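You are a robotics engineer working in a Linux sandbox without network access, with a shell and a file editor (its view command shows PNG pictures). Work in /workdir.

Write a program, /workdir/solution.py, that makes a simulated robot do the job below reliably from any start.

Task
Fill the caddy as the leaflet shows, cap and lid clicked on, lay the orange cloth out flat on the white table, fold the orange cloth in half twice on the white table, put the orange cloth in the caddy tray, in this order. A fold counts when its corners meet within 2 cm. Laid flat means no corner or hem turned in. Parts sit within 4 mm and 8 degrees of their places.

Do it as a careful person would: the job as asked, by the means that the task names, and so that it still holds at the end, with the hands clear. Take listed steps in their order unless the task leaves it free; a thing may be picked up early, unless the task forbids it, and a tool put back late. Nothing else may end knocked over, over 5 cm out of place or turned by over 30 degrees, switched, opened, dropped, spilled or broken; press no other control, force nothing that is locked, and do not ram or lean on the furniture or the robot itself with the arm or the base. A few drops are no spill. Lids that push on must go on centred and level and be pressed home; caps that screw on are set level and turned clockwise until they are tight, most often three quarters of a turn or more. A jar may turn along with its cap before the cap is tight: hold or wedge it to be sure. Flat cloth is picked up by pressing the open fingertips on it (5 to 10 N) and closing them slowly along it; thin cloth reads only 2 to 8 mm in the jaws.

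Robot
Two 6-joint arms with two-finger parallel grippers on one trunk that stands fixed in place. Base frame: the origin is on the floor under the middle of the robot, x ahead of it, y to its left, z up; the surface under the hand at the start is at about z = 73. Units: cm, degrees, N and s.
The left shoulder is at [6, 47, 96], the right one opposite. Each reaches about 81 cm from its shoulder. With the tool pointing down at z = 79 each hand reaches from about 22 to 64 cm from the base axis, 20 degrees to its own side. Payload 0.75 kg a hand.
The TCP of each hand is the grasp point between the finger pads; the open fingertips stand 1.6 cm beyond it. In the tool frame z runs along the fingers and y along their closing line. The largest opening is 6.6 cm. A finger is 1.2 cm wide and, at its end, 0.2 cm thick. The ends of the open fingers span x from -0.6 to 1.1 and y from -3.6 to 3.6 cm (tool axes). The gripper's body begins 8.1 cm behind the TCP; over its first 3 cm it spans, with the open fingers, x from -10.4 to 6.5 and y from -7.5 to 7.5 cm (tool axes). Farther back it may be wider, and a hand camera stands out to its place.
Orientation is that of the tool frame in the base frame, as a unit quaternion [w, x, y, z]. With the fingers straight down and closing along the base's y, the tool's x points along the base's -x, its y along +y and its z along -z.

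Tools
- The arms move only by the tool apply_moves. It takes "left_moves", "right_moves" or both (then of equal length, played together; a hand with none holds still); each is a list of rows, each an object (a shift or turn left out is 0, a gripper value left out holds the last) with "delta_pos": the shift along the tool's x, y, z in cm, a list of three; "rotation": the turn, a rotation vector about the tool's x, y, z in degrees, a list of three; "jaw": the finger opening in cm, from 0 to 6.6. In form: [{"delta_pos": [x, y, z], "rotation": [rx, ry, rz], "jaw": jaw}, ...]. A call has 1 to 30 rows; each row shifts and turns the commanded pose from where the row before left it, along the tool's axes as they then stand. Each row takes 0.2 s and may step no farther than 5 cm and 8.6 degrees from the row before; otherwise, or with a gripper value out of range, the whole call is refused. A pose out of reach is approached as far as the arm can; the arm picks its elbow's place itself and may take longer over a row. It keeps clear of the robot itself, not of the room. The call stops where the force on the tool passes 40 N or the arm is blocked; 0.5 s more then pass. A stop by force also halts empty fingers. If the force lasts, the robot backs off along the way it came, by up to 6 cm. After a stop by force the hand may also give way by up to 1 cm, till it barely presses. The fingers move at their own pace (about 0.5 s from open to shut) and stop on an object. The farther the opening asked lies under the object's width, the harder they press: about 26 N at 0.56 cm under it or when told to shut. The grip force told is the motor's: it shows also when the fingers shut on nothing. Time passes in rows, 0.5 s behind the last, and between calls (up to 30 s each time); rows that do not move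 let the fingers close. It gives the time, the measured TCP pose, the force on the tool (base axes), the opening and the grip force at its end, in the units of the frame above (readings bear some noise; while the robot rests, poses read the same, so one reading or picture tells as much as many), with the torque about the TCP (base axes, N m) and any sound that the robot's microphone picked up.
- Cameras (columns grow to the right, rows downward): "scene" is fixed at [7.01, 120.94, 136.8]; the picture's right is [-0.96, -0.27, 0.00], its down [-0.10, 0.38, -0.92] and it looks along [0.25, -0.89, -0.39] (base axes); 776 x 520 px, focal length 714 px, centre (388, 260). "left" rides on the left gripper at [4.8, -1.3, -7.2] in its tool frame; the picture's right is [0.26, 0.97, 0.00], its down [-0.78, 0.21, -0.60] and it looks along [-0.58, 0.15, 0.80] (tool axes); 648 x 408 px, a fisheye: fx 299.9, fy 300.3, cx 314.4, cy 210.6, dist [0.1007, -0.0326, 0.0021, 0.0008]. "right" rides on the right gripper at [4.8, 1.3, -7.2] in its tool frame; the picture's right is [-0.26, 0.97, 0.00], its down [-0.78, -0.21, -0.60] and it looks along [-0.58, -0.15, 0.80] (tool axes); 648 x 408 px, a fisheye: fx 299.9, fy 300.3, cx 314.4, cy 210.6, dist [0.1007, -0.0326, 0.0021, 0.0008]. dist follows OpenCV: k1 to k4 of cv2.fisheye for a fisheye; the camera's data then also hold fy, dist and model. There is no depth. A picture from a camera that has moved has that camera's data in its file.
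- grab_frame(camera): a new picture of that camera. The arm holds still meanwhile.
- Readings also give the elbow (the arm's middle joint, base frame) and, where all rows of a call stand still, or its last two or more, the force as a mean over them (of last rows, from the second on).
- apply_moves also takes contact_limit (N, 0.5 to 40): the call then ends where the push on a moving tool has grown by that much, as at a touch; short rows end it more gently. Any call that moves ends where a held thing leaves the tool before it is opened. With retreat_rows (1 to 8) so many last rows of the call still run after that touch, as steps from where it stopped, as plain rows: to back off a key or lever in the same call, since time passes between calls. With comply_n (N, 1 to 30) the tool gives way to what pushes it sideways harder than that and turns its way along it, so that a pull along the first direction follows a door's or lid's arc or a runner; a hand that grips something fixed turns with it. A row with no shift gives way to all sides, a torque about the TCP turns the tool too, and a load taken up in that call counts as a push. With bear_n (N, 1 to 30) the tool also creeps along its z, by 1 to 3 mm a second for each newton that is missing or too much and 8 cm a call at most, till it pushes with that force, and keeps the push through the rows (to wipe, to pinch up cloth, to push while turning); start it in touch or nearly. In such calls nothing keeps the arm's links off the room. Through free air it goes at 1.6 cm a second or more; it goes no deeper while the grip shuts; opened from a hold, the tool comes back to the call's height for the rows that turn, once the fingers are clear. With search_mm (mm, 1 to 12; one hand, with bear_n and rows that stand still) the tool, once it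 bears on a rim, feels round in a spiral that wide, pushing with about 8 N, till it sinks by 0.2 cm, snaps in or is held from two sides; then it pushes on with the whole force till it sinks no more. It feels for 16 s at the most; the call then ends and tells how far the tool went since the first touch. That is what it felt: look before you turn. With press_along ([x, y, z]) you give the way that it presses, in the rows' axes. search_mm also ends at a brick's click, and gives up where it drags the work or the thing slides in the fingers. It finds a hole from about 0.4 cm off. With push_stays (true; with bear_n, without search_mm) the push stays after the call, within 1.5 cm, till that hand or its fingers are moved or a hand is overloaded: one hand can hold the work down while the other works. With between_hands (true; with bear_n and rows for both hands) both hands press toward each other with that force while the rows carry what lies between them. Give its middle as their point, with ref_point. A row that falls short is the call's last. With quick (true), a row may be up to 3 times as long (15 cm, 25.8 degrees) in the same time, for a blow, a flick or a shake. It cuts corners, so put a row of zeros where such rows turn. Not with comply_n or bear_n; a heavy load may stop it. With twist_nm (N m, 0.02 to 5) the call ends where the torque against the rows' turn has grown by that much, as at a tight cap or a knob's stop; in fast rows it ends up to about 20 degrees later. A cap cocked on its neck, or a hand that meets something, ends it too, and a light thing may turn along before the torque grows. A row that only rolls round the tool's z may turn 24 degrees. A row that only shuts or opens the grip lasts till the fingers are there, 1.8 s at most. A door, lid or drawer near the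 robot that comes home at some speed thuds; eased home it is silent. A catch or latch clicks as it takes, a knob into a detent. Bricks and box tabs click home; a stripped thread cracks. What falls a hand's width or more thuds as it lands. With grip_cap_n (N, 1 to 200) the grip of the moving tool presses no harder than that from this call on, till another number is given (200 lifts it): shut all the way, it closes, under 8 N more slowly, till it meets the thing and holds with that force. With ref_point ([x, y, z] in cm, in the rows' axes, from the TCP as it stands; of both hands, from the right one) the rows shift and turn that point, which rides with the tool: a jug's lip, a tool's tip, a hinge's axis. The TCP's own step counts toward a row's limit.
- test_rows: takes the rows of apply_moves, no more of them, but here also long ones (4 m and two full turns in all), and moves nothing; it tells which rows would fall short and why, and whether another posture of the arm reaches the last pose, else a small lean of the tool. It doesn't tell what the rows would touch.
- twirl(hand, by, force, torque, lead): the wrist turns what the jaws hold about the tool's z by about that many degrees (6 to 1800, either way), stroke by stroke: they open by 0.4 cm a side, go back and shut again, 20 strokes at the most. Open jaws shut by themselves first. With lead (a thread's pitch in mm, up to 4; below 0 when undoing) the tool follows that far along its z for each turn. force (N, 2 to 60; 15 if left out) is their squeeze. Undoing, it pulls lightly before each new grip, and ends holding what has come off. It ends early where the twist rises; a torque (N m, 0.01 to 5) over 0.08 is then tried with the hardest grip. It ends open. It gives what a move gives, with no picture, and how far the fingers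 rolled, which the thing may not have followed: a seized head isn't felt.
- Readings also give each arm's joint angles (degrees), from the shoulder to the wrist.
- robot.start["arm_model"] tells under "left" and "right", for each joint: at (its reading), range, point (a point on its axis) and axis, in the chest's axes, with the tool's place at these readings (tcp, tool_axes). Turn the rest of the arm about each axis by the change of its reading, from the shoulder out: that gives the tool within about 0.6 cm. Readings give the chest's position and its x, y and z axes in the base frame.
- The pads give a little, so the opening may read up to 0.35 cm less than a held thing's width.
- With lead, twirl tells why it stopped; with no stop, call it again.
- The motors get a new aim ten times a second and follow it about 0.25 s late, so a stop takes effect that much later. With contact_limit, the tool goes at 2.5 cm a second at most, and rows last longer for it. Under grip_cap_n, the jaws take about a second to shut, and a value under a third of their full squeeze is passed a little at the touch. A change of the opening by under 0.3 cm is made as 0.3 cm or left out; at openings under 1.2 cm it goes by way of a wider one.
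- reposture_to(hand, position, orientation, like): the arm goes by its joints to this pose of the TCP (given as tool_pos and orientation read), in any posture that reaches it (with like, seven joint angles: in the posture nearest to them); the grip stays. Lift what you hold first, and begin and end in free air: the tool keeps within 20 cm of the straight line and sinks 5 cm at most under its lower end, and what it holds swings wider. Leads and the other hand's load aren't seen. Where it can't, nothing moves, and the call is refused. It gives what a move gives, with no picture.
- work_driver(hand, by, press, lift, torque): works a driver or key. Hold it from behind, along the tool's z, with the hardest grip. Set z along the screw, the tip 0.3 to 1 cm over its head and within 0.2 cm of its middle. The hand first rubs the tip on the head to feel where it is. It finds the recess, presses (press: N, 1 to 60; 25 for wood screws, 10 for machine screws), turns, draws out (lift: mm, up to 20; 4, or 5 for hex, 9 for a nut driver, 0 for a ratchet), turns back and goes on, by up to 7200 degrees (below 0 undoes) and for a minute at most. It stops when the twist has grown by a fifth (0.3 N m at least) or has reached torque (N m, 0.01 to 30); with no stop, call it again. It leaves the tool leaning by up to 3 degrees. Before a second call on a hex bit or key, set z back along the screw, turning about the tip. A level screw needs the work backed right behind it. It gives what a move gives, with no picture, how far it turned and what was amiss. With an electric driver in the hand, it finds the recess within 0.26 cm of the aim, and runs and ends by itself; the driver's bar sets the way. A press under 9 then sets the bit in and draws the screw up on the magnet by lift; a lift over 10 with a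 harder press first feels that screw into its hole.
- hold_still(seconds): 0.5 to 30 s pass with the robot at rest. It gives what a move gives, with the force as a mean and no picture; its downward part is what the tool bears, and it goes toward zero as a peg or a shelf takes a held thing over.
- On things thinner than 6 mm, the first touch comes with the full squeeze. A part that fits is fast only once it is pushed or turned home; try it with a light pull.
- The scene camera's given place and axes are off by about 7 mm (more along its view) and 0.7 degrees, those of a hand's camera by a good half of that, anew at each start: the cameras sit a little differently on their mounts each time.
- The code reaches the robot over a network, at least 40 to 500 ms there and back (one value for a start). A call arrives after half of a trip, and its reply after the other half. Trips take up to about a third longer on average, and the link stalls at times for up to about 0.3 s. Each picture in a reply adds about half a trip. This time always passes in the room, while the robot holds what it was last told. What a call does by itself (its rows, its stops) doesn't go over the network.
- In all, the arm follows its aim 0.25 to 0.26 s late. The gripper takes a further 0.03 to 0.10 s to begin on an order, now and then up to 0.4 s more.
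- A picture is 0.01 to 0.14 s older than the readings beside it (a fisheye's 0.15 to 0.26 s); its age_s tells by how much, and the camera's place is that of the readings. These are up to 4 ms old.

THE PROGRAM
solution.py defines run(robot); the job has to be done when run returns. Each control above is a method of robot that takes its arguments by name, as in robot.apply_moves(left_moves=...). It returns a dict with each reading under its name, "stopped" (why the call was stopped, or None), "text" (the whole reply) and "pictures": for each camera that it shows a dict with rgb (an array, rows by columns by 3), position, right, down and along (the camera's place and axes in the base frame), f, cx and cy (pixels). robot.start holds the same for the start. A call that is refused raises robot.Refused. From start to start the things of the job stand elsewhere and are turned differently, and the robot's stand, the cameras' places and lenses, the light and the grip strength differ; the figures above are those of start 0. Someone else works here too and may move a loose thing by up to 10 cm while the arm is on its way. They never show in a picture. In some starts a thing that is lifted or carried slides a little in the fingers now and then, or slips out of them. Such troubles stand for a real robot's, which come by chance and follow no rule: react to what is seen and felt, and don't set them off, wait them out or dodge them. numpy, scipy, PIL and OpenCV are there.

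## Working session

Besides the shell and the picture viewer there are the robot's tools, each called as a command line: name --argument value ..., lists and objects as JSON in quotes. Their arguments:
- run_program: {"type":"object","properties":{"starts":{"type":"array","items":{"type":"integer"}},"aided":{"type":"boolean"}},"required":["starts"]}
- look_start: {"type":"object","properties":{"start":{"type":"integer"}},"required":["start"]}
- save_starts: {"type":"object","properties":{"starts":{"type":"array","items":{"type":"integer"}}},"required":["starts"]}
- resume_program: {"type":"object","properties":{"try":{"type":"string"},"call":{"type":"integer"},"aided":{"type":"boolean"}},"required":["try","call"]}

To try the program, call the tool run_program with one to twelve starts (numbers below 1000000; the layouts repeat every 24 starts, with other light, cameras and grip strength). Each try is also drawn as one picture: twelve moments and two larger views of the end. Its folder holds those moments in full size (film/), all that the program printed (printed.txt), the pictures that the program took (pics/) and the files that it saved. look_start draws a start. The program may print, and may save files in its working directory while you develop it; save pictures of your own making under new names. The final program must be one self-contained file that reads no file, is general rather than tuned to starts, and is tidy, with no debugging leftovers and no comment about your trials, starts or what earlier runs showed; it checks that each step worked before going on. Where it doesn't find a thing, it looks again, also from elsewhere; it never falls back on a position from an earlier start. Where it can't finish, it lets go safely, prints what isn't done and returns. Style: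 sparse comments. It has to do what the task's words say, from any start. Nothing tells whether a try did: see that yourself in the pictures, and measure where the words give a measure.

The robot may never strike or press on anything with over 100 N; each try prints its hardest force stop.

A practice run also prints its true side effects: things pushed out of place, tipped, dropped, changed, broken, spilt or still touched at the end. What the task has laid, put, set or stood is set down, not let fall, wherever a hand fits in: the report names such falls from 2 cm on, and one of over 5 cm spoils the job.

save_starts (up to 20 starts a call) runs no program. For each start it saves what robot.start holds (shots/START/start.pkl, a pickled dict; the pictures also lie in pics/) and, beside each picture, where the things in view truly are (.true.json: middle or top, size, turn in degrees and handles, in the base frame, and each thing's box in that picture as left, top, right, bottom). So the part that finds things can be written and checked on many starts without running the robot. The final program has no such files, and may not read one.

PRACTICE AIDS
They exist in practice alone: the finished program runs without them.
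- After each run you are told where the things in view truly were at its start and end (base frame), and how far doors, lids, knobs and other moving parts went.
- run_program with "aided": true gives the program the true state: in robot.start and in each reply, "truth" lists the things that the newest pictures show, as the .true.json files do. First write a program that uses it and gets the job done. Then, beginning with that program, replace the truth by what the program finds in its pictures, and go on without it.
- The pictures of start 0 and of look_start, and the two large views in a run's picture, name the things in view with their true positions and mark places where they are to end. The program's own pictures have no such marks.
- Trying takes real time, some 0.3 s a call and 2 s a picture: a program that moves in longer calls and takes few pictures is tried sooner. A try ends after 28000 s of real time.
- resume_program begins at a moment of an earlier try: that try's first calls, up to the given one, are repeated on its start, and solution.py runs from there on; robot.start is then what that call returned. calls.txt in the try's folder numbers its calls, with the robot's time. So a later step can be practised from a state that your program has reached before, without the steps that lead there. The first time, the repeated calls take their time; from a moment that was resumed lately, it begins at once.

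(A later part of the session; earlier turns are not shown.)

```bash
cd /workdir && ls && wc -l src/*.py exp/*.py && cat src/h_fold.py
```

```text
exp
mk.sh
old
pics
runs
shots
solution.py
src
src_bak10
start0
tmp
    80 src/a_core.py
   135 src/b_view.py
   355 src/c_models.py
   296 src/d_arm.py
   150 src/e_cell.py
   111 src/f_sheet.py
   373 src/g_cloth.py
   145 src/h_fold.py
   317 src/i_fill.py
    29 exp/c1.py
    24 exp/c2.py
    58 exp/c3.py
    22 exp/c4.py
    32 exp/c5.py
    48 exp/clothlog.py
    74 exp/common.py
    17 exp/e1.py
    17 exp/e2.py
    26 exp/e3.py
    51 exp/f1.py
    43 exp/f2.py
    45 exp/f3.py
    51 exp/f4.py
    83 exp/f5.py
    65 exp/f6.py
   105 exp/f7.py
    19 exp/f8.py
    20 exp/g1.py
    22 exp/h1.py
    38 exp/h2.py
    12 exp/p1.py
    14 exp/p2.py
    33 exp/scoop.py
  2910 total


# ---------------------------------------------------------------- folding it and putting it away

def in_order(corners):
    """Near right, near left, far right and far left corner."""
    corners = corners[np.argsort(corners[:, 0])]
    return [p for pair in (corners[:2], corners[2:]) for p in pair[np.argsort(pair[:, 1])]]


def box_of(sheet):
    return in_order(cv2.boxPoints(cv2.minAreaRect(np.float32(sheet.outline))).astype(float))


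class Folding(Spreading):
    LEAN = 25

    def far_hems(self, sheet, corners, layers):
        """The far hems and the near corners, if both hands can take hold. Close together, they stand back to back."""
        near_right, near_left, far_right, far_left = corners
        inward = unit(near_left + near_right - far_left - far_right)
        hems = [Hem(arm, sheet, corner, arm.sign * across(inward), inward, layers=layers)
                for arm, corner in zip(self.cell.arms, (far_left, far_right))]
        for hem in hems if layers > 1 else ():
            hem.facing = 90 * hem.arm.sign
        return inward[0] < -0.97 and self.plan(hems) and (hems, [near_left, near_right])

    def turn_over(self, hems, targets):
        """Takes hems and carries them over, till their corners lie on the targets."""
        if not self.take(hems):
            return False
        out = -hems[0].inward * max(0.5, max(self.front + 1.8, 28) - min(target[0] for target in targets))
        starts, targets = [hem.pin + out for hem in hems], [target + out for target in targets]

        def poses(over, height, droop=0.0):
            goals = {}
            for hem, start, target in zip(hems, starts, targets):
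                p = start + over * (target + hem.inset * hem.along - hem.depth * hem.inward - start)
                lean = min(8 + (self.LEAN - 8) * over ** 1.5, 5 * (p[0] - 27))
                turned, pitch = (0, hem.stance.pitch) + min(1, 1.5 * over) * (hem.landing() - (0, hem.stance.pitch))
                goals[hem.arm] = hem.pose(p, max(height * (SIDE / 2 - hem.depth), 1.2) + droop, -lean, turned, pitch)
            return goals

        def through(*way):
            way = [poses(*point, 0.8) for point in way]
            self.cell.go({hem.arm: [goals[hem.arm] for goals in way] for hem in hems}, step=2.2, rest=1)

        for way in (((-0.03, 0.16), (0.1, 0.42), (0.27, 0.75), (0.5, 1.04), (0.68, 0.92)), [(0.85, 0.5)]):
            through(*way)
            for k, hem in enumerate(hems):
                seen = Sheet([hem.arm.look()], level=TABLE + hem.level + 0.15 * hem.layers).corner_near(targets[k], 2.5)
                self.note_step('land %s target %s seen %s' % (hem.arm.side[0], targets[k].round(1), seen and (seen.p.round(1), round(seen.angle))))
                targets[k] = seen.p if seen and abs(seen.angle - 90) < 20 else targets[k]
        self.cell.creep(poses(0.96, 0.23), 1.2)
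        self.cell.creep(poses(1, 0), 0.6)
        self.note_step('down', [tip_of(q).round(1) for q in poses(1, 0).values()])
        held = self.holding(hems)
        self.let_go(hems, hems[0].inward)
        self.middle = np.mean(targets, 0) - SIDE / 4 * hems[0].inward
        return held

    def slide(self, start, yaw, goal, by):
        """Stands the open fingertips on the folded cloth and slides it to a point, turning it by an angle."""
        arm = self.left

        def on_way(share, z):
            turned = yaw + share * by / 0.85  # the cloth slips a little as it turns
            return tip_pose(at(start + min(1, 1.6 * share) * (goal - start), z), turned, 12 * toward(turned))

        self.cell.park(self.right)
        arm.go(on_way(0, 90), on_way(0, TABLE + 4), step=4.8, jaw=6.6)
        arm.creep(on_way(0, TABLE + 1.3), 0.9)
        arm.press(12, rest=4)
        self.note_step('slide0', arm.tip.round(1), arm.now[3:].round(1))
        z, steps = tip_of(arm.aim)[2], int(max(norm(goal - start) / 0.7, abs(by) / 5)) + 2
        self.cell.press({arm: arm.rows([on_way(min(1, k / steps), z) for k in range(1, steps + 2)])}, 12)
        self.cell.press({arm: arm.rows([arm.aim + np.r_[s * (goal - arm.tip[:2]), 0, 0, 0, 0] for s in (0.4, 0.8, 1.1, 1.1)])}, 12)
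        self.note_step('slide1', arm.tip.round(1), arm.now[3:].round(1))
        arm.go(raised(arm.aim, 2), raised(arm.aim, 7), step=1.5)
        self.middle = goal

    def first_fold(self, sheet):
        placed = abs(sheet.middle[1] - self.centre_for(SIDE)) < 4 and sheet.middle[0] < self.front + 20
        return placed and self.far_hems(sheet, in_order(sheet.quad()[0]), 1)

    def second_fold(self, sheet):
        """Slides the folded cloth round till it points away from the robot, and folds it again."""
        goal = vec(min(self.front + 0.5, 27.5) + SIDE / 2, max(0, self.right_end + 13))
        for _ in range(3):
            near_right, near_left, far_right, _ = corners = box_of(sheet)
            length = max(near_left - near_right, far_right - near_right, key=norm)
            by = -((heading(length) + 45) % 180 - 45)
            fold = abs(by) < 8 and norm(sheet.middle - goal) < 2.5 and self.far_hems(sheet, corners, 2)
            if fold:
                return self.turn_over(*fold)
            self.slide(sheet.middle, -90 - by, goal, by)
            sheet = self.survey()
            if not self.folded(sheet, SIDE):
                break
        return False

    def folded(self, sheet, length):
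        """Whether the outline is that of an evenly folded cloth."""
        a, b, c, _ = box_of(sheet)
        short, long = sorted((norm(b - a), norm(c - a)))
        self.note_step('box %.2f x %.2f fill %.3f' % (long, short, sheet.area / short / long))
        return -2.2 < long - length < 1.8 and -2 < short - SIDE / 2 < 1.5 and sheet.area > 0.82 * short * long

    def stow(self, sheet):
        """Takes the cloth by its last fold and trails it over the tray's wall."""
        loose, _, corner, other = box_of(sheet)
        inward, arm = unit(loose - corner), self.right
        self.cell.park(self.left)
        self.cell.find_caddy(arm)
        caddy = self.cell.caddy
        turned = wrap(caddy.yaw + 90 - heading(inward))
        hem = Hem(arm, sheet, corner, unit(other - corner), inward, turned, 4, inset=norm(other - corner) / 2, depth=3.3)
        if not self.plan([hem]) or not self.take([hem]):
            return False
        x, y = hem.inset - norm(other - corner) / 2, hem.depth - norm(loose - corner) / 2
        start = arm.tip[:2]
        arm.go(*[hem.pose(start - out * inward + side * across(inward), z, 8, share * turned)
                 for out, side, z, share in ((1, 0, 3, 0), (2, 0, 8, 0), (1, 1, 12, 0.5), (1, 5, 10, 1))], step=2)
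        self.note_step('stow up')
        for ahead, z in ((min(20, caddy.local(arm.tip)[1] - 4), 7), (9, 6.5), (1, 5.5), (y + 0.3, 2.2)):
            arm.go(hem.pose(caddy.world([x, ahead, 0]), z, self.LEAN, turned, 14), step=2.2)
            self.note_step('stow')
        self.let_go([hem], -toward(caddy.yaw + 90) / 2)
        self.middle = caddy.origin[:2]
        return True

    def finish(self):
        for _ in range(4):
            hems, targets = self.lay_flat(self.first_fold)
            self.note_step('FLAT')
            self.turn_over(hems, targets)
            self.doubtful = self.middle[0] - SIDE / 4
            sheet = self.survey()
            if self.folded(sheet, SIDE):
                self.second_fold(sheet)
                self.doubtful = None
                sheet = self.survey()
                if self.folded(sheet, SIDE / 2) and self.stow(sheet):
                    return
        raise Trouble('the cloth would not fold evenly')
```

```bash
cd /workdir && cat src/g_cloth.py
```

```text
# ---------------------------------------------------------------- taking hold of the cloth

Stance = collections.namedtuple('Stance', 'cost q skew pitch opening')


class Grip:
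    """A hand's hold near a corner of the cloth. along leads from the corner along an edge, inward away from that edge.

    skew is how far the fingers' closing line is turned for the sake of reach, spin how far the cloth is turned once lifted.
    """

    def __init__(self, arm, sheet, corner, along, inward, spin=0.0, layers=1):
        self.arm, self.sheet, self.corner, self.along, self.inward = arm, sheet, corner, along, inward
        self.spin, self.layers, self.stance, self.facing = spin, layers, None, -45 * arm.sign

    def follow(self, sheet, within):
        seen = sheet.corner_near(self.corner, within)
        self.sheet, self.corner = sheet, seen.p if seen else self.corner

    def stances(self, balls, front, attempt):
        """Poses on the table that are within reach and clear of the balls, near the one chosen before if there is one."""
        arm, stances = self.arm, []
        balls = sunk(balls[np.linalg.norm(balls[:, :2] - self.corner, axis=1) < 28], 0, 4)
        spare, room = (0.4, 0.5) if self.stance else (1.0, 0.9)
        for skew in self.SKEWS:
            closing = self.closing() + skew
            middle, opening, misfit = self.place(toward(closing), attempt)
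            if misfit > 7 or middle[0] - opening / 2 * abs(toward(closing)[0]) < front + 0.3:
                continue
            for yaw in (arm.yaw_at(middle, closing + s) for s in (-90, 90)):
                twist = abs(self.hanging_yaw(yaw, skew) - self.facing)
                if twist > 150 or self.stance and abs(yaw - self.stance.q[3]) > 35:
                    continue
                for pitch in range(-36, 37, 4):
                    q = tip_pose(at(middle, TABLE), yaw, pitch * toward(yaw) + self.roll(opening, attempt) * toward(closing))
                    if arm.spare(raised(q, -1)) > spare and min(clearance(q, gap, balls) for gap in (0, opening)) > room:
                        stances.append(Stance(misfit + 0.025 * abs(pitch) + 0.02 * abs(skew) + 0.006 * twist, q, skew, pitch, opening))
        return stances

    def hanging_yaw(self, yaw, skew):
        return yaw + self.spin

    def line(self):
        return toward(self.closing() + self.stance.skew)

    def rolled(self, q, by, shift=0.0):
        return tip_pose(tip_of(q) + at(shift * self.line(), 0), q[3], q[4:] + by * self.line())

    def roll(self, gap, attempt):
        return 0.0

    def pinned(self):
        pass

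    def shutting(self, shares, attempt):
        """Rows that narrow the opening to shares of what it is."""
        arm, q = self.arm, self.arm.aim
        actual = (arm.now[4:] - self.stance.pitch * toward(self.stance.q[3])) @ self.line()
        poses = [self.rolled(q, self.roll(arm.gap * s, attempt) + self.DEFLECTION * (1 - s) - actual, self.PULL * (1 - s)) for s in shares]
        return [dict(row, jaw=float(arm.gap * s)) for row, s in zip(arm.rows(poses), shares)]


class Pinch(Grip):
    """Both fingertips stand on the cloth, at least a margin inside its outline, and gather its top layer."""
    SKEWS, FORCE, PARTING, DEFLECTION, PULL = range(-90, 90, 15), 8, 4.5, 0, 0

    def __init__(self, *args, margin=0.7, **more):
        super().__init__(*args, **more)
        self.margin = margin

    def closing(self):
        return heading(self.along)

    def place(self, line, attempt):
        opening = 4.0 + 0.5 * attempt
        middles = self.corner + np.moveaxis(np.mgrid[-9:9.1:0.25, -9:9.1:0.25], 0, -1).reshape(-1, 2)
        inside = np.min([self.sheet.depth(middles + s * (opening / 2 + 0.1) * line + t * across(line))
                         for s in (-1, 1) for t in (-0.5, 0.5)], axis=0)
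        costs = np.linalg.norm(middles - self.corner - self.along, axis=1) + 5 * np.maximum(self.margin + 0.2 * attempt - inside, 0)
        return middles[costs.argmin()], opening, costs.min() - 1.5 * (self.margin - 0.7)


class Hem(Grip):
    """One finger pins the cloth while the other, on the table, pushes its edge up between them."""
    SKEWS, FORCE, PARTING, DEFLECTION, PULL, THICK = range(-40, 41, 10), 14, 1.7, 2, 2.5, 0.11

    def __init__(self, *args, inset=1.7, depth=2.5, **more):
        super().__init__(*args, **more)
        self.inset, self.depth, self.level, self.pin = inset, depth, 0.0, None

    def closing(self):
        return heading(self.inward)

    def hanging_yaw(self, yaw, skew):
        return yaw - skew + self.spin

    def roll(self, gap, attempt):
        """The lean that keeps the outer finger on the table while the inner one stands on the cloth."""
        return min(7.0, math.degrees(self.THICK * self.layers / max(gap, 1.6))) + (0, -1.5, 2)[attempt]

    def place(self, line, attempt):
        pins = self.corner + self.depth * self.inward + np.arange(self.inset, self.inset + 5, 0.2)[:, None] * self.along
        k = int(np.argmax(self.sheet.depth(pins) > 1.0))
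        steps = np.arange(0, 6, 0.05)
        outside = np.max([self.sheet.depth(pins[k] - steps[:, None] * line + t * across(line)) for t in (-0.6, 0, 0.6)], 0) < 0
        opening = steps[outside.argmax()] + 0.7
        return pins[k] - opening / 2 * line, opening, 2 + 0.2 * k if 2.2 < opening < 6 else math.inf

    def pinned(self):
        """Notes which point of the cloth the inner finger stands on."""
        arm = self.arm
        self.level = arm.tip[2] - TABLE - 0.1 * self.layers
        self.follow(Sheet(*self.sheet.groups, [arm.look()], level=arm.tip[2]), 1.5)
        self.pin = arm.tip[:2] + self.stance.opening / 2 * self.line()
        self.depth, self.inset = (self.pin - self.corner) @ self.inward, (self.pin - self.corner) @ self.along

    def landing(self):
        """The turn and the pitch that keep the hand within its wrist's range and off the other one, near the robot."""
        outward = self.arm.sign * self.stance.q[3] > 0
        return vec(-self.stance.skew - 18 * self.arm.sign, -15) if outward else vec(-self.stance.skew, 9)

    def pose(self, p, z, lean, turned=0.0, pitch=None):
        """The hand over a point, leaned inward and turned from the way it took hold, and pitched as the reach asks."""
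        yaw, line = self.stance.q[3] + turned, toward(self.closing() + self.stance.skew + turned)
        wanted = self.stance.pitch if pitch is None else pitch
        poses = [tip_pose(at(p, TABLE + self.level + z), yaw, lean * line + pitch * toward(yaw))
                 for pitch in sorted(range(-40, 41, 2), key=lambda pitch: abs(pitch - wanted))]
        return next((q for q in poses if self.arm.spare(q) > 0.7), max(poses, key=self.arm.spare))


class Handling:
    def __init__(self, cell):
        self.cell, self.left, self.right = cell, cell.left, cell.right
        self.middle, self.front = vec(46, cell.caddy.origin[1] + 26), None

    def survey(self):
        """The cloth's outline from high up, with both hands clear of it."""
        for attempt in range(4):
            target = at(np.clip(self.middle, (36, -14), (50, 14)), TABLE)
            self.cell.go({arm: [raised(arm.aim, max(0, 82 - arm.aim[2])), arm.viewing(target, 48, -85 * arm.sign, (0, -7 * arm.sign))]
                          for arm in self.cell.arms}, step=4.8, jaw=6.6, rest=1)
            self.views = [[self.right.look()]]
            sheet = Sheet(*self.views)
            if not sheet.whole or self.front is None:
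                self.views.insert(0, [self.left.look()])
                sheet = Sheet(*self.views)
            if self.front is None:
                self.front, _, self.right_end, self.left_end = self.cell.free_table(sum(self.views, self.cell.views))
            if sheet.found and (sheet.whole or attempt):
                self.middle = sheet.middle
                return sheet
            self.middle = sheet.middle if sheet.found else vec(40, (-14, 14, 0, 0)[attempt])
        raise Trouble('the cloth was not found')

    def plan(self, grips, held=(), attempt=0):
        """Chooses the grips' stances so that the hands also keep clear of each other. Tells whether there are any."""
        balls, options = np.vstack([self.cell.obstacles()] + [hand_balls(grip.arm.now) for grip in held]), []
        for grip in grips:
            options.append(grip.stances(balls, self.front, attempt))
            if not options[-1]:
                return False
        costs = sum(np.ix_(*[[stance.cost for stance in stances] for stances in options]))
        if len(grips) > 1:
            others = np.array([sunk(hand_balls(stance.q), -3, 0, 3) for stance in options[1]])
            room = np.array([clearance(stance.q, stance.opening, others) for stance in options[0]])
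            costs = costs + np.where(room > 0.5, 0.5 * np.maximum(2 - room, 0), math.inf)
        if costs.min() == math.inf:
            return False
        for grip, stances, k in zip(grips, options, np.unravel_index(costs.argmin(), costs.shape)):
            grip.stance = stances[k]
        return True

    def hover(self, grips):
        ways = {}
        for grip in grips:
            over = grip.arm.eased(raised(grip.stance.q, 7))
            ways[grip.arm] = [grip.arm.eased(raised(over, np.clip(grip.arm.aim[2] - over[2], 0, 9))), over]
        self.cell.go(ways, step=4.8, jaw=4.5, rest=1)

    def close(self, grips, attempt):
        """Stands the open fingertips down, presses and shuts them slowly, with all hands at once."""
        cell = self.cell
        poses = {grip.arm: grip.stance.q for grip in grips}
        cell.go({arm: [raised(q, 3.2)] for arm, q in poses.items()}, jaw={grip.arm: grip.stance.opening for grip in grips})
        cell.creep({arm: raised(q, 0.9) for arm, q in poses.items()}, 0.7, False)
        for grip in grips:
            grip.arm.press(grip.FORCE + attempt, rest=4)
        for grip in grips:
            grip.pinned()
        for _ in range(3):
            shares = np.r_[np.linspace(1, 0, int(max(arm.gap for arm in poses) / 0.45) + 2)[1:], 0, 0]
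            if not cell.press({grip.arm: grip.shutting(shares, attempt) for grip in grips},
                              float(np.mean([grip.FORCE for grip in grips])) + attempt):
                break

    def take(self, grips):
        """Looks closely and takes hold; a hand that misses tries again. Tells whether all hands hold the cloth."""
        held, empty = [], grips
        for attempt in range(3):
            self.hover(empty)
            for grip in empty:
                grip.follow(Sheet(*self.views, [grip.arm.look()], level=TABLE + 0.15 * grip.layers), 3.0)
            if not all(grip.sheet.found for grip in empty) or not self.plan(empty, held, attempt):
                self.note_step('no plan')
                break
            self.close(empty, attempt)
            for grip in empty:
                self.note_grasp(grip, attempt)
            held = [grip for grip in grips if 0.07 < grip.arm.gap < 1.6]
            empty = [grip for grip in grips if grip not in held]
            if not empty:
                return True
            self.cell.go({grip.arm: [raised(grip.arm.aim, 2)] for grip in empty}, jaw=2.0)
        self.let_go(held, vec(0, 0))
        return False

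    def holding(self, grips):
        return all(grip.arm.gap > 0.07 for grip in grips)

    def let_go(self, grips, away):
        """Opens a little and draws the fingers back along themselves, then up."""
        if grips:
            self.cell.play({grip.arm: [{'jaw': float(j), 'delta_pos': [0, 0, -0.002]} for j in np.linspace(1, grip.PARTING, 3)]
                            for grip in grips})
            self.cell.go({grip.arm: [raised(grip.arm.aim + np.r_[at(out * away, 0) - back * axes(grip.arm.aim)[:, 2], 0, 0, 0], up)
                                     for back, out, up in ((1, 0.9, 0), (2.5, 1.5, 0.5), (2.5, 1.5, 4.5))] for grip in grips}, step=1.5)

    def note_grasp(self, *a):
        pass

    def note_step(self, *a):
        pass


# ---------------------------------------------------------------- laying it out

class Spreading(Handling):
    def __init__(self, cell):
        super().__init__(cell)
        self.doubtful, self.hems_only, self.chance = None, False, np.random.default_rng(1)

    def centre_for(self, width):
        """Where along the table a cloth of some width is within both hands' reach and clear of other things."""
        low, high = self.right_end + width / 2 + (6.5 if width < 31 else 9), self.left_end - width / 2 - 4
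        return float(np.clip(1, low, high)) if low < high else (low + high) / 2

    def pairs(self, sheet, daring, stuck=False):
        """Grips for both hands to lift the cloth by, the likeliest first."""
        options, share = [], sheet.area / SIDE ** 2
        for a, b in itertools.permutations(sheet.corners, 2):
            length, line, edge = norm(b.p - a.p), unit(b.p - a.p), sheet.between(a, b)
            stray = np.abs((edge - a.p) @ across(line)).max()
            if share > 0.4 and 16 < length < SIDE + 2.5 and stray < 2.5 and len(edge) * sheet.STEP < 1.3 * length:
                doubtful = self.doubtful is not None and max(abs(c.p[0] - self.doubtful) for c in (a, b)) < 6
                score = (2 + (0.15 if share > 0.62 else 0.04) * min(length - 26, 0) + 0.4 * (a.trueness + b.trueness)
                         - 0.1 * stray - (0.35 if share > 0.62 else 1) * doubtful)
                ends = [(a, line, across(line)), (b, -line, across(line))]
            elif length > 11 and a.index < b.index:
                score = length / 40 + sum(0.2 * np.clip((130 - c.angle) / 40, 0, 1) - 0.06 * min(c.blunt, 2) for c in (a, b))
                ends = [(c, c.sides[0], across(c.sides[0])) if c.runs[0] > c.runs[1] else (c, c.sides[1], -across(c.sides[1]))
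                        for c in (a, b)]
            else:
                continue
            options.append((score + 0.15 * abs(line[1]) + daring * self.chance.normal(), ends))

        def grip(arm, hems, spin, corner, *ways):
            if hems and (self.hems_only or share > 0.62 and corner.trueness > 0.3):
                return Hem(arm, sheet, corner.p, *ways, spin)
            return Pinch(arm, sheet, corner.p, *ways, spin, margin=3.0 if stuck and corner.angle > 70 else 0.7)

        for _, ends in sorted(options, key=lambda option: -option[0])[:8]:
            ends.sort(key=lambda end: -end[0].p[1])
            for (a, b), hems in itertools.product((ends, ends[::-1]), (True, False) if self.hems_only or share > 0.62 else [False]):
                spin = wrap(90 - heading(a[0].p - b[0].p))
                if abs(spin) < 105:
                    yield [grip(arm, hems, spin, *end) for arm, end in zip(self.cell.arms, (a, b))]

    def abreast(self, grips, span, x, z):
        """Poses of both hands that hold the cloth across the table, leaned apart as far as they need to be."""
        y = self.centre_for(span + 3.5)
        for lean in range(0, 40, 4):
            poses = {g.arm: g.arm.tip_at(vec(x, y + g.arm.sign * span / 2, TABLE + z), g.hanging_yaw(g.stance.q[3], g.stance.skew),
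                                         (0, -g.arm.sign * lean)) for g in grips}
            if clearance(poses[self.left], 0.2, hand_balls(poses[self.right])) > 2:
                break
        return poses

    def carry(self, grips, span, way, step=3.0):
        poses = [self.abreast(grips, span, self.front + x, z) for x, z in way]
        return self.cell.go({grip.arm: [p[grip.arm] for p in poses] for grip in grips}, step) is None and self.holding(grips)

    def lift(self, grips, span):
        """Raises both hands and turns them about their middle till they are abreast."""
        goals, start = self.abreast(grips, span, self.front + 7, 30), (self.left.tip + self.right.tip) / 2
        shift, ways = sum(map(tip_of, goals.values())) / 2 - start, {}
        for grip in grips:
            q, ways[grip.arm] = grip.arm.aim, []
            for share, z in ((0, 8), (0.25, 18), (0.5, 24), (0.75, 28)):
                R = turn([0, 0, share * grip.spin])
                tip = at(start + share * shift + R @ (grip.arm.tip - start), grip.arm.tip[2] + z)
                ways[grip.arm].append(tip_pose(tip, q[3] + share * grip.spin, R[:2, :2] @ q[4:]))
            ways[grip.arm].append(goals[grip.arm])
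        self.cell.go(ways)

    def spread(self, grips):
        """Lifts the cloth, draws it taut, and trails it over the table's edge, which wipes it smooth."""
        span = norm((self.left.tip - self.right.tip)[:2]) - 0.5
        self.lift(grips, span)
        while span < 35 and self.holding(grips):
            wanted = span + 2.2
            self.carry(grips, wanted, [(7, 30)])
            span = min(wanted, norm(self.left.tip - self.right.tip) + 0.5)
            if wanted - span > 0.7:
                span -= 1.1
                break
        self.note_step('taut', span)
        end = np.interp(span, (28, 32), (SIDE - 0.6, 22))
        if self.holding(grips) and self.carry(grips, span, [(-4, 30), (-4, 30), (-4, 30), (-4, 13)], 2.5):
            self.note_step('hang')
            self.carry(grips, span, [(8, 10), (end - 8, 5.5), (end - 2.5, 2), (end, 0.8)])
            self.note_step('laid')
        else:
            self.carry(grips, span, [(4, 28), (end - 4, 1)])
        self.doubtful, self.middle = self.front + end, vec(self.front + 16, self.centre_for(span + 3.5))
        self.let_go(grips, vec(1, 0))

    def shake_out(self, sheet):
        """Lifts the cloth by one corner and trails it across the middle of the table."""
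        corners = sorted(sheet.corners, key=lambda c: c.angle + 15 * self.chance.normal())
        grips = [(Hem if self.hems_only else Pinch)(arm, sheet, c.p, c.sides[0], across(c.sides[0]))
                 for c in corners for arm in sorted(self.cell.arms, key=lambda arm: -arm.sign * c.p[1])]
        grip = next((grip for grip in grips if self.plan([grip])), None)
        if grip is None:
            return False
        arm, y = grip.arm, self.centre_for(36)
        self.cell.park(*[other for other in self.cell.arms if other is not arm])
        if not self.take([grip]):
            return False
        way = [arm.tip_at(vec(self.front + x, y + arm.sign * side, TABLE + z))
               for x, side, z in ((17, -8, 38), (17, -6, 31), (15, 7, 17), (14, 14, 4), (14, 15, 0.6))]
        arm.go(raised(arm.aim, 8), raised(arm.aim, 22), *way)
        self.let_go([grip], vec(0, arm.sign))
        self.doubtful, self.middle = None, vec(self.front + 15, y)
        return True

    def is_flat(self, sheet, slack=0.0):
        corners, stray = sheet.quad()
        if stray > 1.1 + slack or sheet.area < (0.94 - 0.04 * slack) * SIDE ** 2:
            return False
        sides, diagonals = (np.linalg.norm(corners - np.roll(corners, k, 0), axis=1) for k in (1, 2))
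        return sides.min() > SIDE - 1.1 - slack and diagonals.min() > 1.414 * SIDE - 1.5 - slack and corners[:, 0].min() > self.front

    def lay_flat(self, ready):
        """Lifts and lays the cloth till it lies flat and ready(sheet) gives something, which is returned."""
        areas = []
        for lift in range(16):
            sheet = self.survey()
            areas.append(sheet.area / SIDE ** 2)
            result = self.is_flat(sheet, min(0.7, 0.2 * sum(area > 0.9 for area in areas[:-1]))) and ready(sheet)
            if result:
                return result
            stuck = len(areas) > 2 and 0.42 < min(areas[-3:]) and max(areas[-3:]) < 0.56
            grips = next((pair for pair in self.pairs(sheet, 0.03 * lift, stuck) if self.plan(pair)), None)
            if grips and self.take(grips):
                self.spread(grips)
                areas, self.hems_only = [] if stuck else areas, False
            elif not grips and self.shake_out(sheet):
                self.hems_only = False
            else:
                self.hems_only = not self.hems_only
        raise Trouble('the cloth would not lie flat')
```

```bash
cd /workdir && cat src/a_core.py src/b_view.py src/d_arm.py
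```

```text
import collections
import itertools
import math

import cv2
import numpy as np
from scipy import ndimage
from scipy.optimize import least_squares
from scipy.spatial.transform import Rotation

UP = np.array([0.0, 0.0, 1.0])
TABLE = 73.0
UPPER_ARM, FOREARM, HAND, LOWEST_RISE = 30.59, 30.0, 19.97, 8.7


class Trouble(Exception):
    """A step that cannot be finished."""


def vec(*a):
    return np.array(a, float)


def norm(v):
    return float(np.linalg.norm(v))


def unit(v):
    return np.asarray(v, float) / max(norm(v), 1e-9)


def capped(v, length):
    return unit(v) * min(norm(v), length)


def at(xy, z):
    return vec(xy[0], xy[1], z)


def wrap(a, period=360.0):
    return (a + period / 2) % period - period / 2


def heading(v):
    return math.degrees(math.atan2(v[1], v[0]))


def toward(angle):
    return vec(math.cos(math.radians(angle)), math.sin(math.radians(angle)))


def turn(rotvec_deg):
    return Rotation.from_rotvec(np.radians(rotvec_deg)).as_matrix()


def turn_of(matrix):
    return np.degrees(Rotation.from_matrix(matrix).as_rotvec())


def tipped(tilt):
    return turn([tilt[1], -tilt[0], 0])


def attitude(yaw, tilt=(0, 0)):
    """Tool axes. The camera looks toward yaw; the fingers are tipped toward tilt, by its length in degrees."""
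    return tipped(tilt) @ turn([0, 0, yaw]) @ np.diag([-1.0, 1.0, -1.0])


def angles_of(R):
    tilt = math.degrees(math.acos(np.clip(-R[2, 2], -1, 1))) * unit(R[:2, 2])
    return heading(-(tipped(tilt).T @ R)[:, 0]), tilt


def pose(p, yaw, tilt=(0, 0)):
    """A hand's pose as six numbers that may be interpolated."""
    return np.r_[p, yaw, tilt].astype(float)


def axes(q):
    return attitude(q[3], q[4:])


# ---------------------------------------------------------------- pictures

COLOURS = {'red': (3, 9, 0.35), 'orange': (23.5, 9, 0.33), 'yellow': (52, 8, 0.45), 'blue': (209, 12, 0.33),
           'purple': (275, 20, 0.25)}  # hue, its tolerance, least saturation


class View:
    """A picture and the pose of the camera that took it."""

    def __init__(self, picture):
        self.rgb = cv2.GaussianBlur(np.asarray(picture['rgb'], np.float32), (0, 0), 0.8)
        self.grey = self.rgb.mean(2)
        u, _, vt = np.linalg.svd(np.column_stack([picture['right'], picture['down'], picture['along']]))
        self.R, self.p = u @ vt, vec(*picture['position'])
        self.focal = vec(picture['f'], picture.get('fy', picture['f']))
        self.centre = vec(picture['cx'], picture['cy'])
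        self.angle = np.linspace(0, 1.5, 600)
        if picture.get('model') == 'fisheye':
            self.radius = self.angle * np.polyval(np.r_[np.ravel(picture['dist'])[::-1], 1], self.angle ** 2)
        else:
            self.radius = np.tan(self.angle)
        rows, cols = np.indices(self.grey.shape)
        self.clear = np.hypot((cols - self.centre[0]) / self.focal[0], (rows - self.centre[1]) / self.focal[1]) < 1.08
        self.clear[:2] = self.clear[-2:] = self.clear[:, :2] = self.clear[:, -2:] = False
        px = self.rgb[::4, ::4][self.clear[::4, ::4]]
        plain = np.ptp(px, axis=1) < 0.35 * px.max(1) + 1
        px = px[plain] if plain.sum() > 200 else px
        self.white = np.median(px[px.mean(1) >= np.percentile(px.mean(1), 70)], 0) + 1
        self.hsv = cv2.cvtColor((self.rgb / self.white).astype(np.float32), cv2.COLOR_RGB2HSV)

    def tint(self, colour):
        """How strongly each pixel shows a colour."""
        if colour == 'white':
            return 0.5 * (1 - self.hsv[..., 1]) * self.hsv[..., 2]
        hue, tolerance, _ = COLOURS[colour]
        off = np.abs(wrap(self.hsv[..., 0] - hue)) / tolerance
        return self.hsv[..., 1] * self.hsv[..., 2] * np.clip(2 - off, 0, 1)

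    def mask(self, colour):
        hue, tolerance, least = COLOURS[colour]
        h, s, v = np.moveaxis(self.hsv, -1, 0)
        return (np.abs(wrap(h - hue)) < tolerance) & (s > least) & (s * v > 0.07)

    def image_of(self, local):
        r = np.hypot(local[..., 0], local[..., 1]) + 1e-9
        scale = np.interp(np.arctan2(r, local[..., 2]), self.angle, self.radius) / r
        return self.centre + self.focal * local[..., :2] * scale[..., None]

    def pixels(self, points):
        return self.image_of((np.asarray(points, float) - self.p) @ self.R)

    def rays(self, pixels):
        q = (np.asarray(pixels, float) - self.centre) / self.focal
        r = np.hypot(q[..., 0], q[..., 1]) + 1e-9
        angle = np.interp(r, self.radius, self.angle)
        return np.concatenate([q * (np.sin(angle) / r)[..., None], np.cos(angle)[..., None]], -1) @ self.R.T

    def on_level(self, pixels, z):
        d = self.rays(pixels)
        return self.p + d * ((z - self.p[2]) / np.minimum(d[..., 2], -1e-3))[..., None]

    def sees(self, pixels):
        return sample(self.clear.view(np.uint8), pixels, cv2.INTER_NEAREST) > 0


def sample(image, pixels, mode=cv2.INTER_LINEAR):
    q = np.asarray(pixels, np.float32)
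    flat = q.reshape(-1, 2)
    padded = np.zeros((max(1, -(-len(flat) // 256)) * 256, 2), np.float32)
    padded[:len(flat)] = flat
    out = cv2.remap(image, padded.reshape(-1, 256, 2), None, mode)
    return out.reshape(-1, *image.shape[2:])[:len(flat)].reshape(q.shape[:-1] + image.shape[2:])


def segment(a, b, step):
    """Points along a line, each with a close neighbour that gives its direction."""
    a, b = np.asarray(a, float), np.asarray(b, float)
    n = max(2, int(norm(b - a) / step))
    points = a + np.outer((np.arange(n) + 0.5) / n, b - a)
    return np.stack([points, points + 0.01 * unit(b - a)], 1)


def arc(centre, radius, start=0.0, end=2 * math.pi, n=48):
    a = (start + (end - start) * (np.arange(n) + 0.5) / n)[:, None] + vec(0, 0.01 * np.sign(end - start))
    return centre + radius * np.stack([np.cos(a), np.sin(a), 0 * a], -1)


def normals_of(pairs):
    t = pairs[:, 1] - pairs[:, 0]
    return np.column_stack([t[:, 1], -t[:, 0]]) / (np.linalg.norm(t, axis=1, keepdims=True) + 1e-12)


def nearest_edges(image, pixels, normals, signs, reach, least):
    """Offset along each normal to the best step of the given sign, and whether there is one."""
    steps = np.arange(-reach - 2, reach + 3)
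    profile = sample(image, pixels[:, None] + steps[None, :, None] * normals[:, None])
    slope = (profile[:, 2:] - profile[:, :-2]) * np.reshape(signs, (-1, 1))
    left, mid, right = slope[:, :-2], slope[:, 1:-1], slope[:, 2:]
    steps = steps[2:-2]
    peaks = np.where((mid >= left) & (mid > right) & (mid > least), np.sqrt(np.abs(mid)), 0)
    peaks = peaks * np.exp(-0.5 * (steps / (0.6 * reach + 0.5)) ** 2)
    k, rows = peaks.argmax(1), np.arange(len(pixels))
    a, b, c = left[rows, k], mid[rows, k], right[rows, k]
    return steps[k] + np.clip(0.5 * (c - a) / np.maximum(2 * b - a - c, 1e-6), -0.5, 0.5), peaks[rows, k] > 0


def fit_edges(image, edges, x, prior, reaches, least):
    """Fits parameters x so that a model's edges lie on the picture's.

    edges(x) gives the signs of the edges in view and a function from parameters to their pixel pairs.
    prior is (mean, spread) of x. Gives x, the share of edge points that fit, and their number.
    """
    x = np.array(x, float)
    mean, spread = (np.asarray(a, float) for a in prior)
    share, count = 0.0, 0
    for reach in reaches:
        signs, place = edges(x)
        if len(signs) < 8:
            return x, 0.0, 0
        pairs = place(x)
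        base, normals = pairs[:, 0], normals_of(pairs)
        offset, found = nearest_edges(image, base, normals, signs, reach, least)
        jac = np.column_stack([((place(x + 1e-3 * e)[:, 0] - base) * normals).sum(1) / 1e-3 for e in np.eye(len(x))])
        step, miss = np.zeros(len(x)), offset
        for width in (reach, 0.5 * reach, 0.3 * reach, 0.2 * reach + 0.2):
            w = found / (1 + (miss / width) ** 2) ** 2 / (0.15 * reach + 0.7) ** 2
            step = np.linalg.solve(jac.T @ (w[:, None] * jac) + np.diag(spread ** -2),
                                   jac.T @ (w * offset) + (mean - x) * spread ** -2)
            miss = offset - jac @ step
        x = x + step
        count = int((found & (np.abs(miss) < 1.2)).sum())
        share = count / len(signs)
    return x, share, count


# ---------------------------------------------------------------- the arms

def raised(q, by):
    return q + vec(0, 0, by, 0, 0, 0)


def tip_of(q):
    return q[:3] + axes(q) @ PAD


def tip_pose(p, yaw, tilt=(0, 0)):
    return pose(p - attitude(yaw, tilt) @ PAD, yaw, tilt)


def clearance(q, gap, balls):
    """Least distance from the hand at a pose to balls (x, y, z, radius), or to each of several sets of them."""
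    x, y, z = np.moveaxis((balls[..., :3] - q[:3]) @ axes(q), -1, 0)
    y, back = np.abs(y), np.clip(PAD[2] - z, 0, 7)

    def box(x0, x1, y0, y1, end):
        return np.linalg.norm([np.maximum(np.maximum(x0 - x, x - x1), 0), np.maximum(np.maximum(y0 - y, y - y1), 0),
                               np.maximum(z - end, 0)], axis=0)

    fingers = box(-0.16 - 0.4 * back, 0.83 + 0.31 * back, gap / 2, gap / 2 + 0.25 + 0.41 * back, PAD[2])
    body = [box(-3.5, 3.5, 0, 7.5, -8), box(-10.4, 0, 0, 3.2, -8), box(-12, 0, 0, 3.2, -9), box(0, 6.5, 0, 3.2, -6.3)]
    return (np.minimum.reduce([fingers, *body]) - balls[..., 3]).min(-1)


def sunk(balls, *depths):
    """Balls as a hand meets them from several heights."""
    return np.vstack([balls - (0, 0, depth, 0) for depth in depths])


def hand_balls(q):
    balls = np.array([(0, 0, -1, 2.8), (0, 0, -5.5, 4), (0, 5, -10, 3), (0, -5, -10, 3), (-8.8, 0, -11.8, 3.3),
                      (4, 0, -9, 2.8), (0, 0, -12, 4.5), (0, 0, -19, 4.5)])
    return np.column_stack([q[:3] + balls[:, :3] @ axes(q).T, balls[:, 3]])


class Arm:
    """One arm. Poses are true ones: the readings, corrected for the offsets of the joints."""
    PLAY = vec(0.28, 0.8, 0.4, 0.22, 0.17, 0.4)  # degrees by which friction lets each joint trail its command
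    SAG = vec(0, -0.4, 0, 0, 0, 0)

    def __init__(self, rig, side):
        self.rig, self.side, self.sign = rig, side, 1 if side == 'left' else -1
        self.shoulder = vec(*rig.robot.start['arm_model'][side]['point'][1]) + rig.robot.start['chest position']
        self.mount = Mount(side)
        self.offsets, self.sag = np.zeros(6), self.SAG
        self.read(rig.robot.start)
        self.sync()

    def read(self, reply):
        w, x, y, z = reply[self.side + '_orientation']
        self.reading = vec(*reply[self.side + '_tool_pos']), Rotation.from_quat([x, y, z, w]).as_matrix()
        self.gap, self.force = reply[self.side + '_finger_gap'], vec(*reply[self.side + '_force'])

    def sync(self):
        self.command = self.reading

    def bound_drift(self):
        """In free air the command lies no farther from the reading than load and friction can hold the arm."""
        lag = self.joints_to(*self.command)
        excess = self.levers(*self.reading) @ (lag - np.clip(lag, self.SAG - self.PLAY - 0.9, self.SAG + self.PLAY + 0.9))
        self.command = self.command[0] - excess[:3], turn(-excess[3:]) @ self.command[1]
        self.sag = np.clip(np.clip(self.SAG, lag - self.PLAY, lag + self.PLAY), -1.1, 1.1)

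    def links(self, p, R):
        """Wrist and elbow from the shoulder, and the axes of the six joints, with the tool at a pose."""
        wrist = p - HAND * R[:, 2] - self.shoulder
        out, side = unit(wrist[:2]), unit(vec(-wrist[1], wrist[0], 0))
        bent = math.degrees(math.acos(min(1.0, norm(wrist) / (UPPER_ARM + FOREARM))))
        r, z = UPPER_ARM * toward(heading((norm(wrist[:2]), wrist[2])) + bent)
        forearm = unit(wrist - at(r * out, z))
        return wrist, at(r * out, z), np.array([UP, side, side, forearm, unit(np.cross(forearm, R[:, 2])), R[:, 2]])

    def levers(self, p, R):
        """The shift and the turn of the tool for a degree of each joint."""
        wrist, elbow, joints = self.links(p, R)
        arms = p - self.shoulder - np.array([0 * wrist, 0 * wrist, elbow, wrist, wrist, wrist])
        return np.hstack([np.radians(np.cross(joints, arms)), joints]).T

    def true(self, p, R):
        error = self.levers(p, R) @ self.offsets
        return p + error[:3], turn(error[3:]) @ R

    def told(self, q, rounds=3):
        """What the robot reads when the hand is truly at a pose."""
        goal = p, R = q[:3], axes(q)
        for _ in range(rounds):
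            error = self.levers(p, R) @ self.offsets
            p, R = goal[0] - error[:3], turn(-error[3:]) @ goal[1]
        return p, R

    def as_pose(self, p, R):
        yaw, tilt = angles_of(R)
        return pose(p, self.yaw_at(p, yaw), tilt)

    @property
    def now(self):
        return self.as_pose(*self.true(*self.reading))

    @property
    def aim(self):
        return self.as_pose(*self.true(*self.command))

    @property
    def tip(self):
        return tip_of(self.now)

    def azimuth(self, p):
        return heading(p[:2] - self.shoulder[:2])

    def yaw_at(self, p, yaw):
        return self.azimuth(p) + wrap(yaw - self.azimuth(p))

    def spare(self, q):
        """By about how many cm a pose lies within reach and within the wrist's ranges."""
        p, R = self.told(q, 1)
        wrist, _, (_, side, _, forearm, hinge, along) = self.links(p, R)
        bend, roll = (math.degrees(math.acos(np.clip(c, -1, 1))) for c in (forearm @ along, hinge @ side))
        yaw = q[3] - self.azimuth(q)
        spin = yaw + wrap(heading((hinge @ R[:, 1], -hinge @ R[:, 0])) - yaw)
        r, z = norm(wrist[:2]), wrist[2]
        outer = UPPER_ARM + FOREARM - norm(wrist)
        if heading((r, z)) < LOWEST_RISE and r > UPPER_ARM:
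            outer = FOREARM - norm(vec(r, z) - UPPER_ARM * toward(LOWEST_RISE))
        return min(outer, norm(wrist) - 16, (bend - 15) / 5, (124 - bend) / 3, (140 - roll) / 8, (172 - abs(spin)) / 5)

    def eased(self, q, spare=1.0, most=70):
        """The pose, leaned outward about the fingertips as far as is needed to reach it."""
        tip, best = tip_of(q), (self.spare(q), q)
        for lean in np.arange(1.5, min(most, 38 + 3 * (tip[2] - TABLE)) - norm(q[4:]), 1.5):
            if best[0] >= spare:
                break
            leaned = tip_pose(tip, q[3], q[4:] + lean * toward(self.azimuth(tip)))
            best = max(best, (self.spare(leaned), leaned), key=lambda option: option[0])
        return best[1]

    def tip_at(self, p, yaw=None, tilt=(0, 0)):
        return self.eased(tip_pose(p, self.azimuth(p) if yaw is None else self.yaw_at(p, yaw), tilt))

    def viewing(self, target, height, yaw, tilt=(0, 0)):
        """A pose that shows the target just short of the gap between the fingers, the camera so far above it."""
        R = attitude(yaw, tilt)
        ray = R @ self.mount.R @ vec(0, -0.25, 1)
        return pose(target + ray * height / ray[2] - R @ self.mount.p, yaw, tilt)

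    def rows(self, poses, jaw=None):
        rows = []
        for q in poses:
            (p0, R0), (p, R) = self.command, self.told(q)
            shift, spin = capped((p - p0) @ R0, 4.98), capped(turn_of(R0.T @ R), 8.55)
            row = {'delta_pos': shift.tolist(), 'rotation': spin.tolist()}
            rows.append(row if jaw is None else dict(row, jaw=float(jaw)))
            self.command = p0 + R0 @ shift, R0 @ turn(spin)
        return rows

    def go(self, *way, **options):
        return self.rig.go({self: way}, **options)

    def fly(self, *way, **options):
        """A long move through free air; by the joints if the wrist cannot follow the straight way."""
        stopped = self.go(*way, step=4.8, rest=1, **options)
        if stopped == 'out of reach':
            p, R = self.told(raised(way[-1], max(0, TABLE + 22 - way[-1][2])))
            try:
                self.read(self.rig.robot.reposture_to(hand=self.side, position=p.tolist(), like=[0, 20, 0, 80, 0, 80, 0],
                                                      orientation=np.roll(Rotation.from_matrix(R).as_quat(), 1).tolist()))
            except self.rig.robot.Refused:
                return stopped
            self.sync()
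            stopped = self.go(way[-1], rest=1, **options)
        self.bound_drift()
        return stopped

    def joints_to(self, p, R):
        return np.linalg.solve(self.levers(*self.reading), np.r_[p - self.reading[0], turn_of(R @ self.reading[1].T)])

    def led(self, q):
        """The way to a near pose, each joint given the lead that its friction and its load take up."""
        wanted = self.joints_to(*self.told(q))
        lead = self.levers(*self.reading) @ (self.sag + self.PLAY * np.clip(wanted / 0.1, -1, 1))
        return [self.as_pose(end[:3] + lead[:3], turn(lead[3:]) @ axes(end)) for end in (self.now, q)]

    def learn_sag(self, before):
        moved, lag = -self.joints_to(*before), self.joints_to(*self.command)
        sag = self.sag + np.where(np.abs(moved) > 0.3, 0.6, 0) * (lag - self.PLAY * np.sign(moved) - self.sag)
        self.sag = np.clip(np.clip(sag, lag - self.PLAY, lag + self.PLAY), -1.1, 1.1)

    def creep(self, q, step=0.4, free=True):
        return self.rig.creep({self: q}, step, free)

    def settle(self, q, within, tries=3):
        for _ in range(tries):
            self.creep(q, max(0.3, norm(q[:3] - self.now[:3]) / 4))
            miss = tip_of(q) - self.tip
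            if norm(miss[:2]) < within and abs(miss[2]) < 0.25:
                return

    def note_settle(self, *a):
        pass

    def jaw(self, opening, **options):
        return self.go(self.aim, jaw=opening, **options)

    def press(self, force, rest, **options):
        return self.rig.press({self: [{}] * rest}, force, **options)

    def unload(self):
        """Ends a push: the stop at a touch makes the robot take the measured pose as its command."""
        self.rig.play({self: [{'delta_pos': (-0.3 * UP @ self.command[1]).tolist()}] * 8}, contact_limit=0.5)
        self.sync()

    def look(self):
        return self.placed(View(self.rig.robot.grab_frame(camera=self.side)['pictures'][self.side]))

    def placed(self, view):
        if self.mount.share < 0.85 and self.gap > 6:
            self.mount.measure(view, self.gap)
        view.arm, view.reading, view.whole = self, self.reading, view.clear
        view.clear = view.clear & ~self.mount.fingers(view, self.gap)
        return self.reckon(view)

    def reckon(self, view, error=np.zeros(6)):
        """Sets a view's pose by the readings that it was taken at."""
        p, R = self.true(*view.reading)
        R = turn(error[3:]) @ R
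        view.R, view.p = R @ self.mount.R, p + error[:3] + R @ self.mount.p
        return view

    def error_in(self, view):
        """By how much the readings miss a view that was placed by the caddy."""
        R = view.R @ self.mount.R.T
        return np.r_[view.p - R @ self.mount.p - view.reading[0], turn_of(R @ view.reading[1].T)]


def in_steps(paths, cm, degrees):
    fine = {arm: path[:1] for arm, path in paths.items()}
    for goals in list(zip(*paths.values()))[1:]:
        spans = [goal - fine[arm][-1] for arm, goal in zip(paths, goals)]
        n = max(1, *(math.ceil(max(norm(s[:3]) / cm, norm(s[3:]) / degrees)) for s in spans))
        for arm, span in zip(paths, spans):
            fine[arm] += [fine[arm][-1] + span * k / n for k in range(1, n + 1)]
    return fine


class Rig:
    def __init__(self, robot):
        self.robot = robot
        self.left, self.right = Arm(self, 'left'), Arm(self, 'right')
        self.arms = (self.left, self.right)
        self.heard, self.clicked = '', False

    def go(self, ways, step=4.0, jaw=None, rest=0, **options):
        """Moves hands through equally many poses, in time with each other. Gives why it stopped, or None."""
        paths = in_steps({arm: [arm.aim, *way] for arm, way in ways.items()}, step, 7.0)
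        paths = in_steps({arm: path[:1] + [arm.eased(q, 0.5) for q in path[1:]] for arm, path in paths.items()}, 4.9, 8.2)
        jaws = jaw if isinstance(jaw, dict) else dict.fromkeys(ways, jaw)
        return self.play({arm: arm.rows(path[1:] + [path[-1]] * rest, jaws[arm]) for arm, path in paths.items()}, **options)

    def press(self, rows, force, **options):
        """Plays rows while the hands bear down with a force."""
        along = unit(sum(-axes(arm.aim)[2] for arm in rows))
        stopped = self.play(rows, bear_n=force, press_along=along.tolist(), **options)
        for arm in () if stopped else rows:
            p, R = arm.command
            arm.command = p + R @ along * ((arm.reading[0] - p) @ R @ along + 0.2 + force / 15), R
        return stopped

    def creep(self, goals, step, free=True):
        """A short, slow and exact move. free: nothing is touched on the way."""
        before = {arm: arm.reading for arm in goals}
        stopped = self.go({arm: arm.led(q) for arm, q in goals.items()}, step=step)
        for arm, q in goals.items():
            if free and not stopped:
                arm.learn_sag(before[arm])
            arm.note_settle(tip_of(q) - arm.tip)
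        return stopped

    def play(self, rows, **options):
        self.heard = ''
        for k in range(0, max(map(len, rows.values())), 30):
            reply = self.robot.apply_moves(**{arm.side + '_moves': r[k:k + 30] for arm, r in rows.items()}, **options)
            self.heard += reply['text']
            self.clicked |= any(word in str(reply.get('heard')) for word in ('snap', 'click'))
            stopped = reply['stopped'] or ('out of reach' if 'out of reach' in reply['text'] else None)
            for arm in self.arms:
                arm.read(reply)
                if arm in rows and stopped:
                    arm.sync()
            if stopped:
                return stopped
        return None
```

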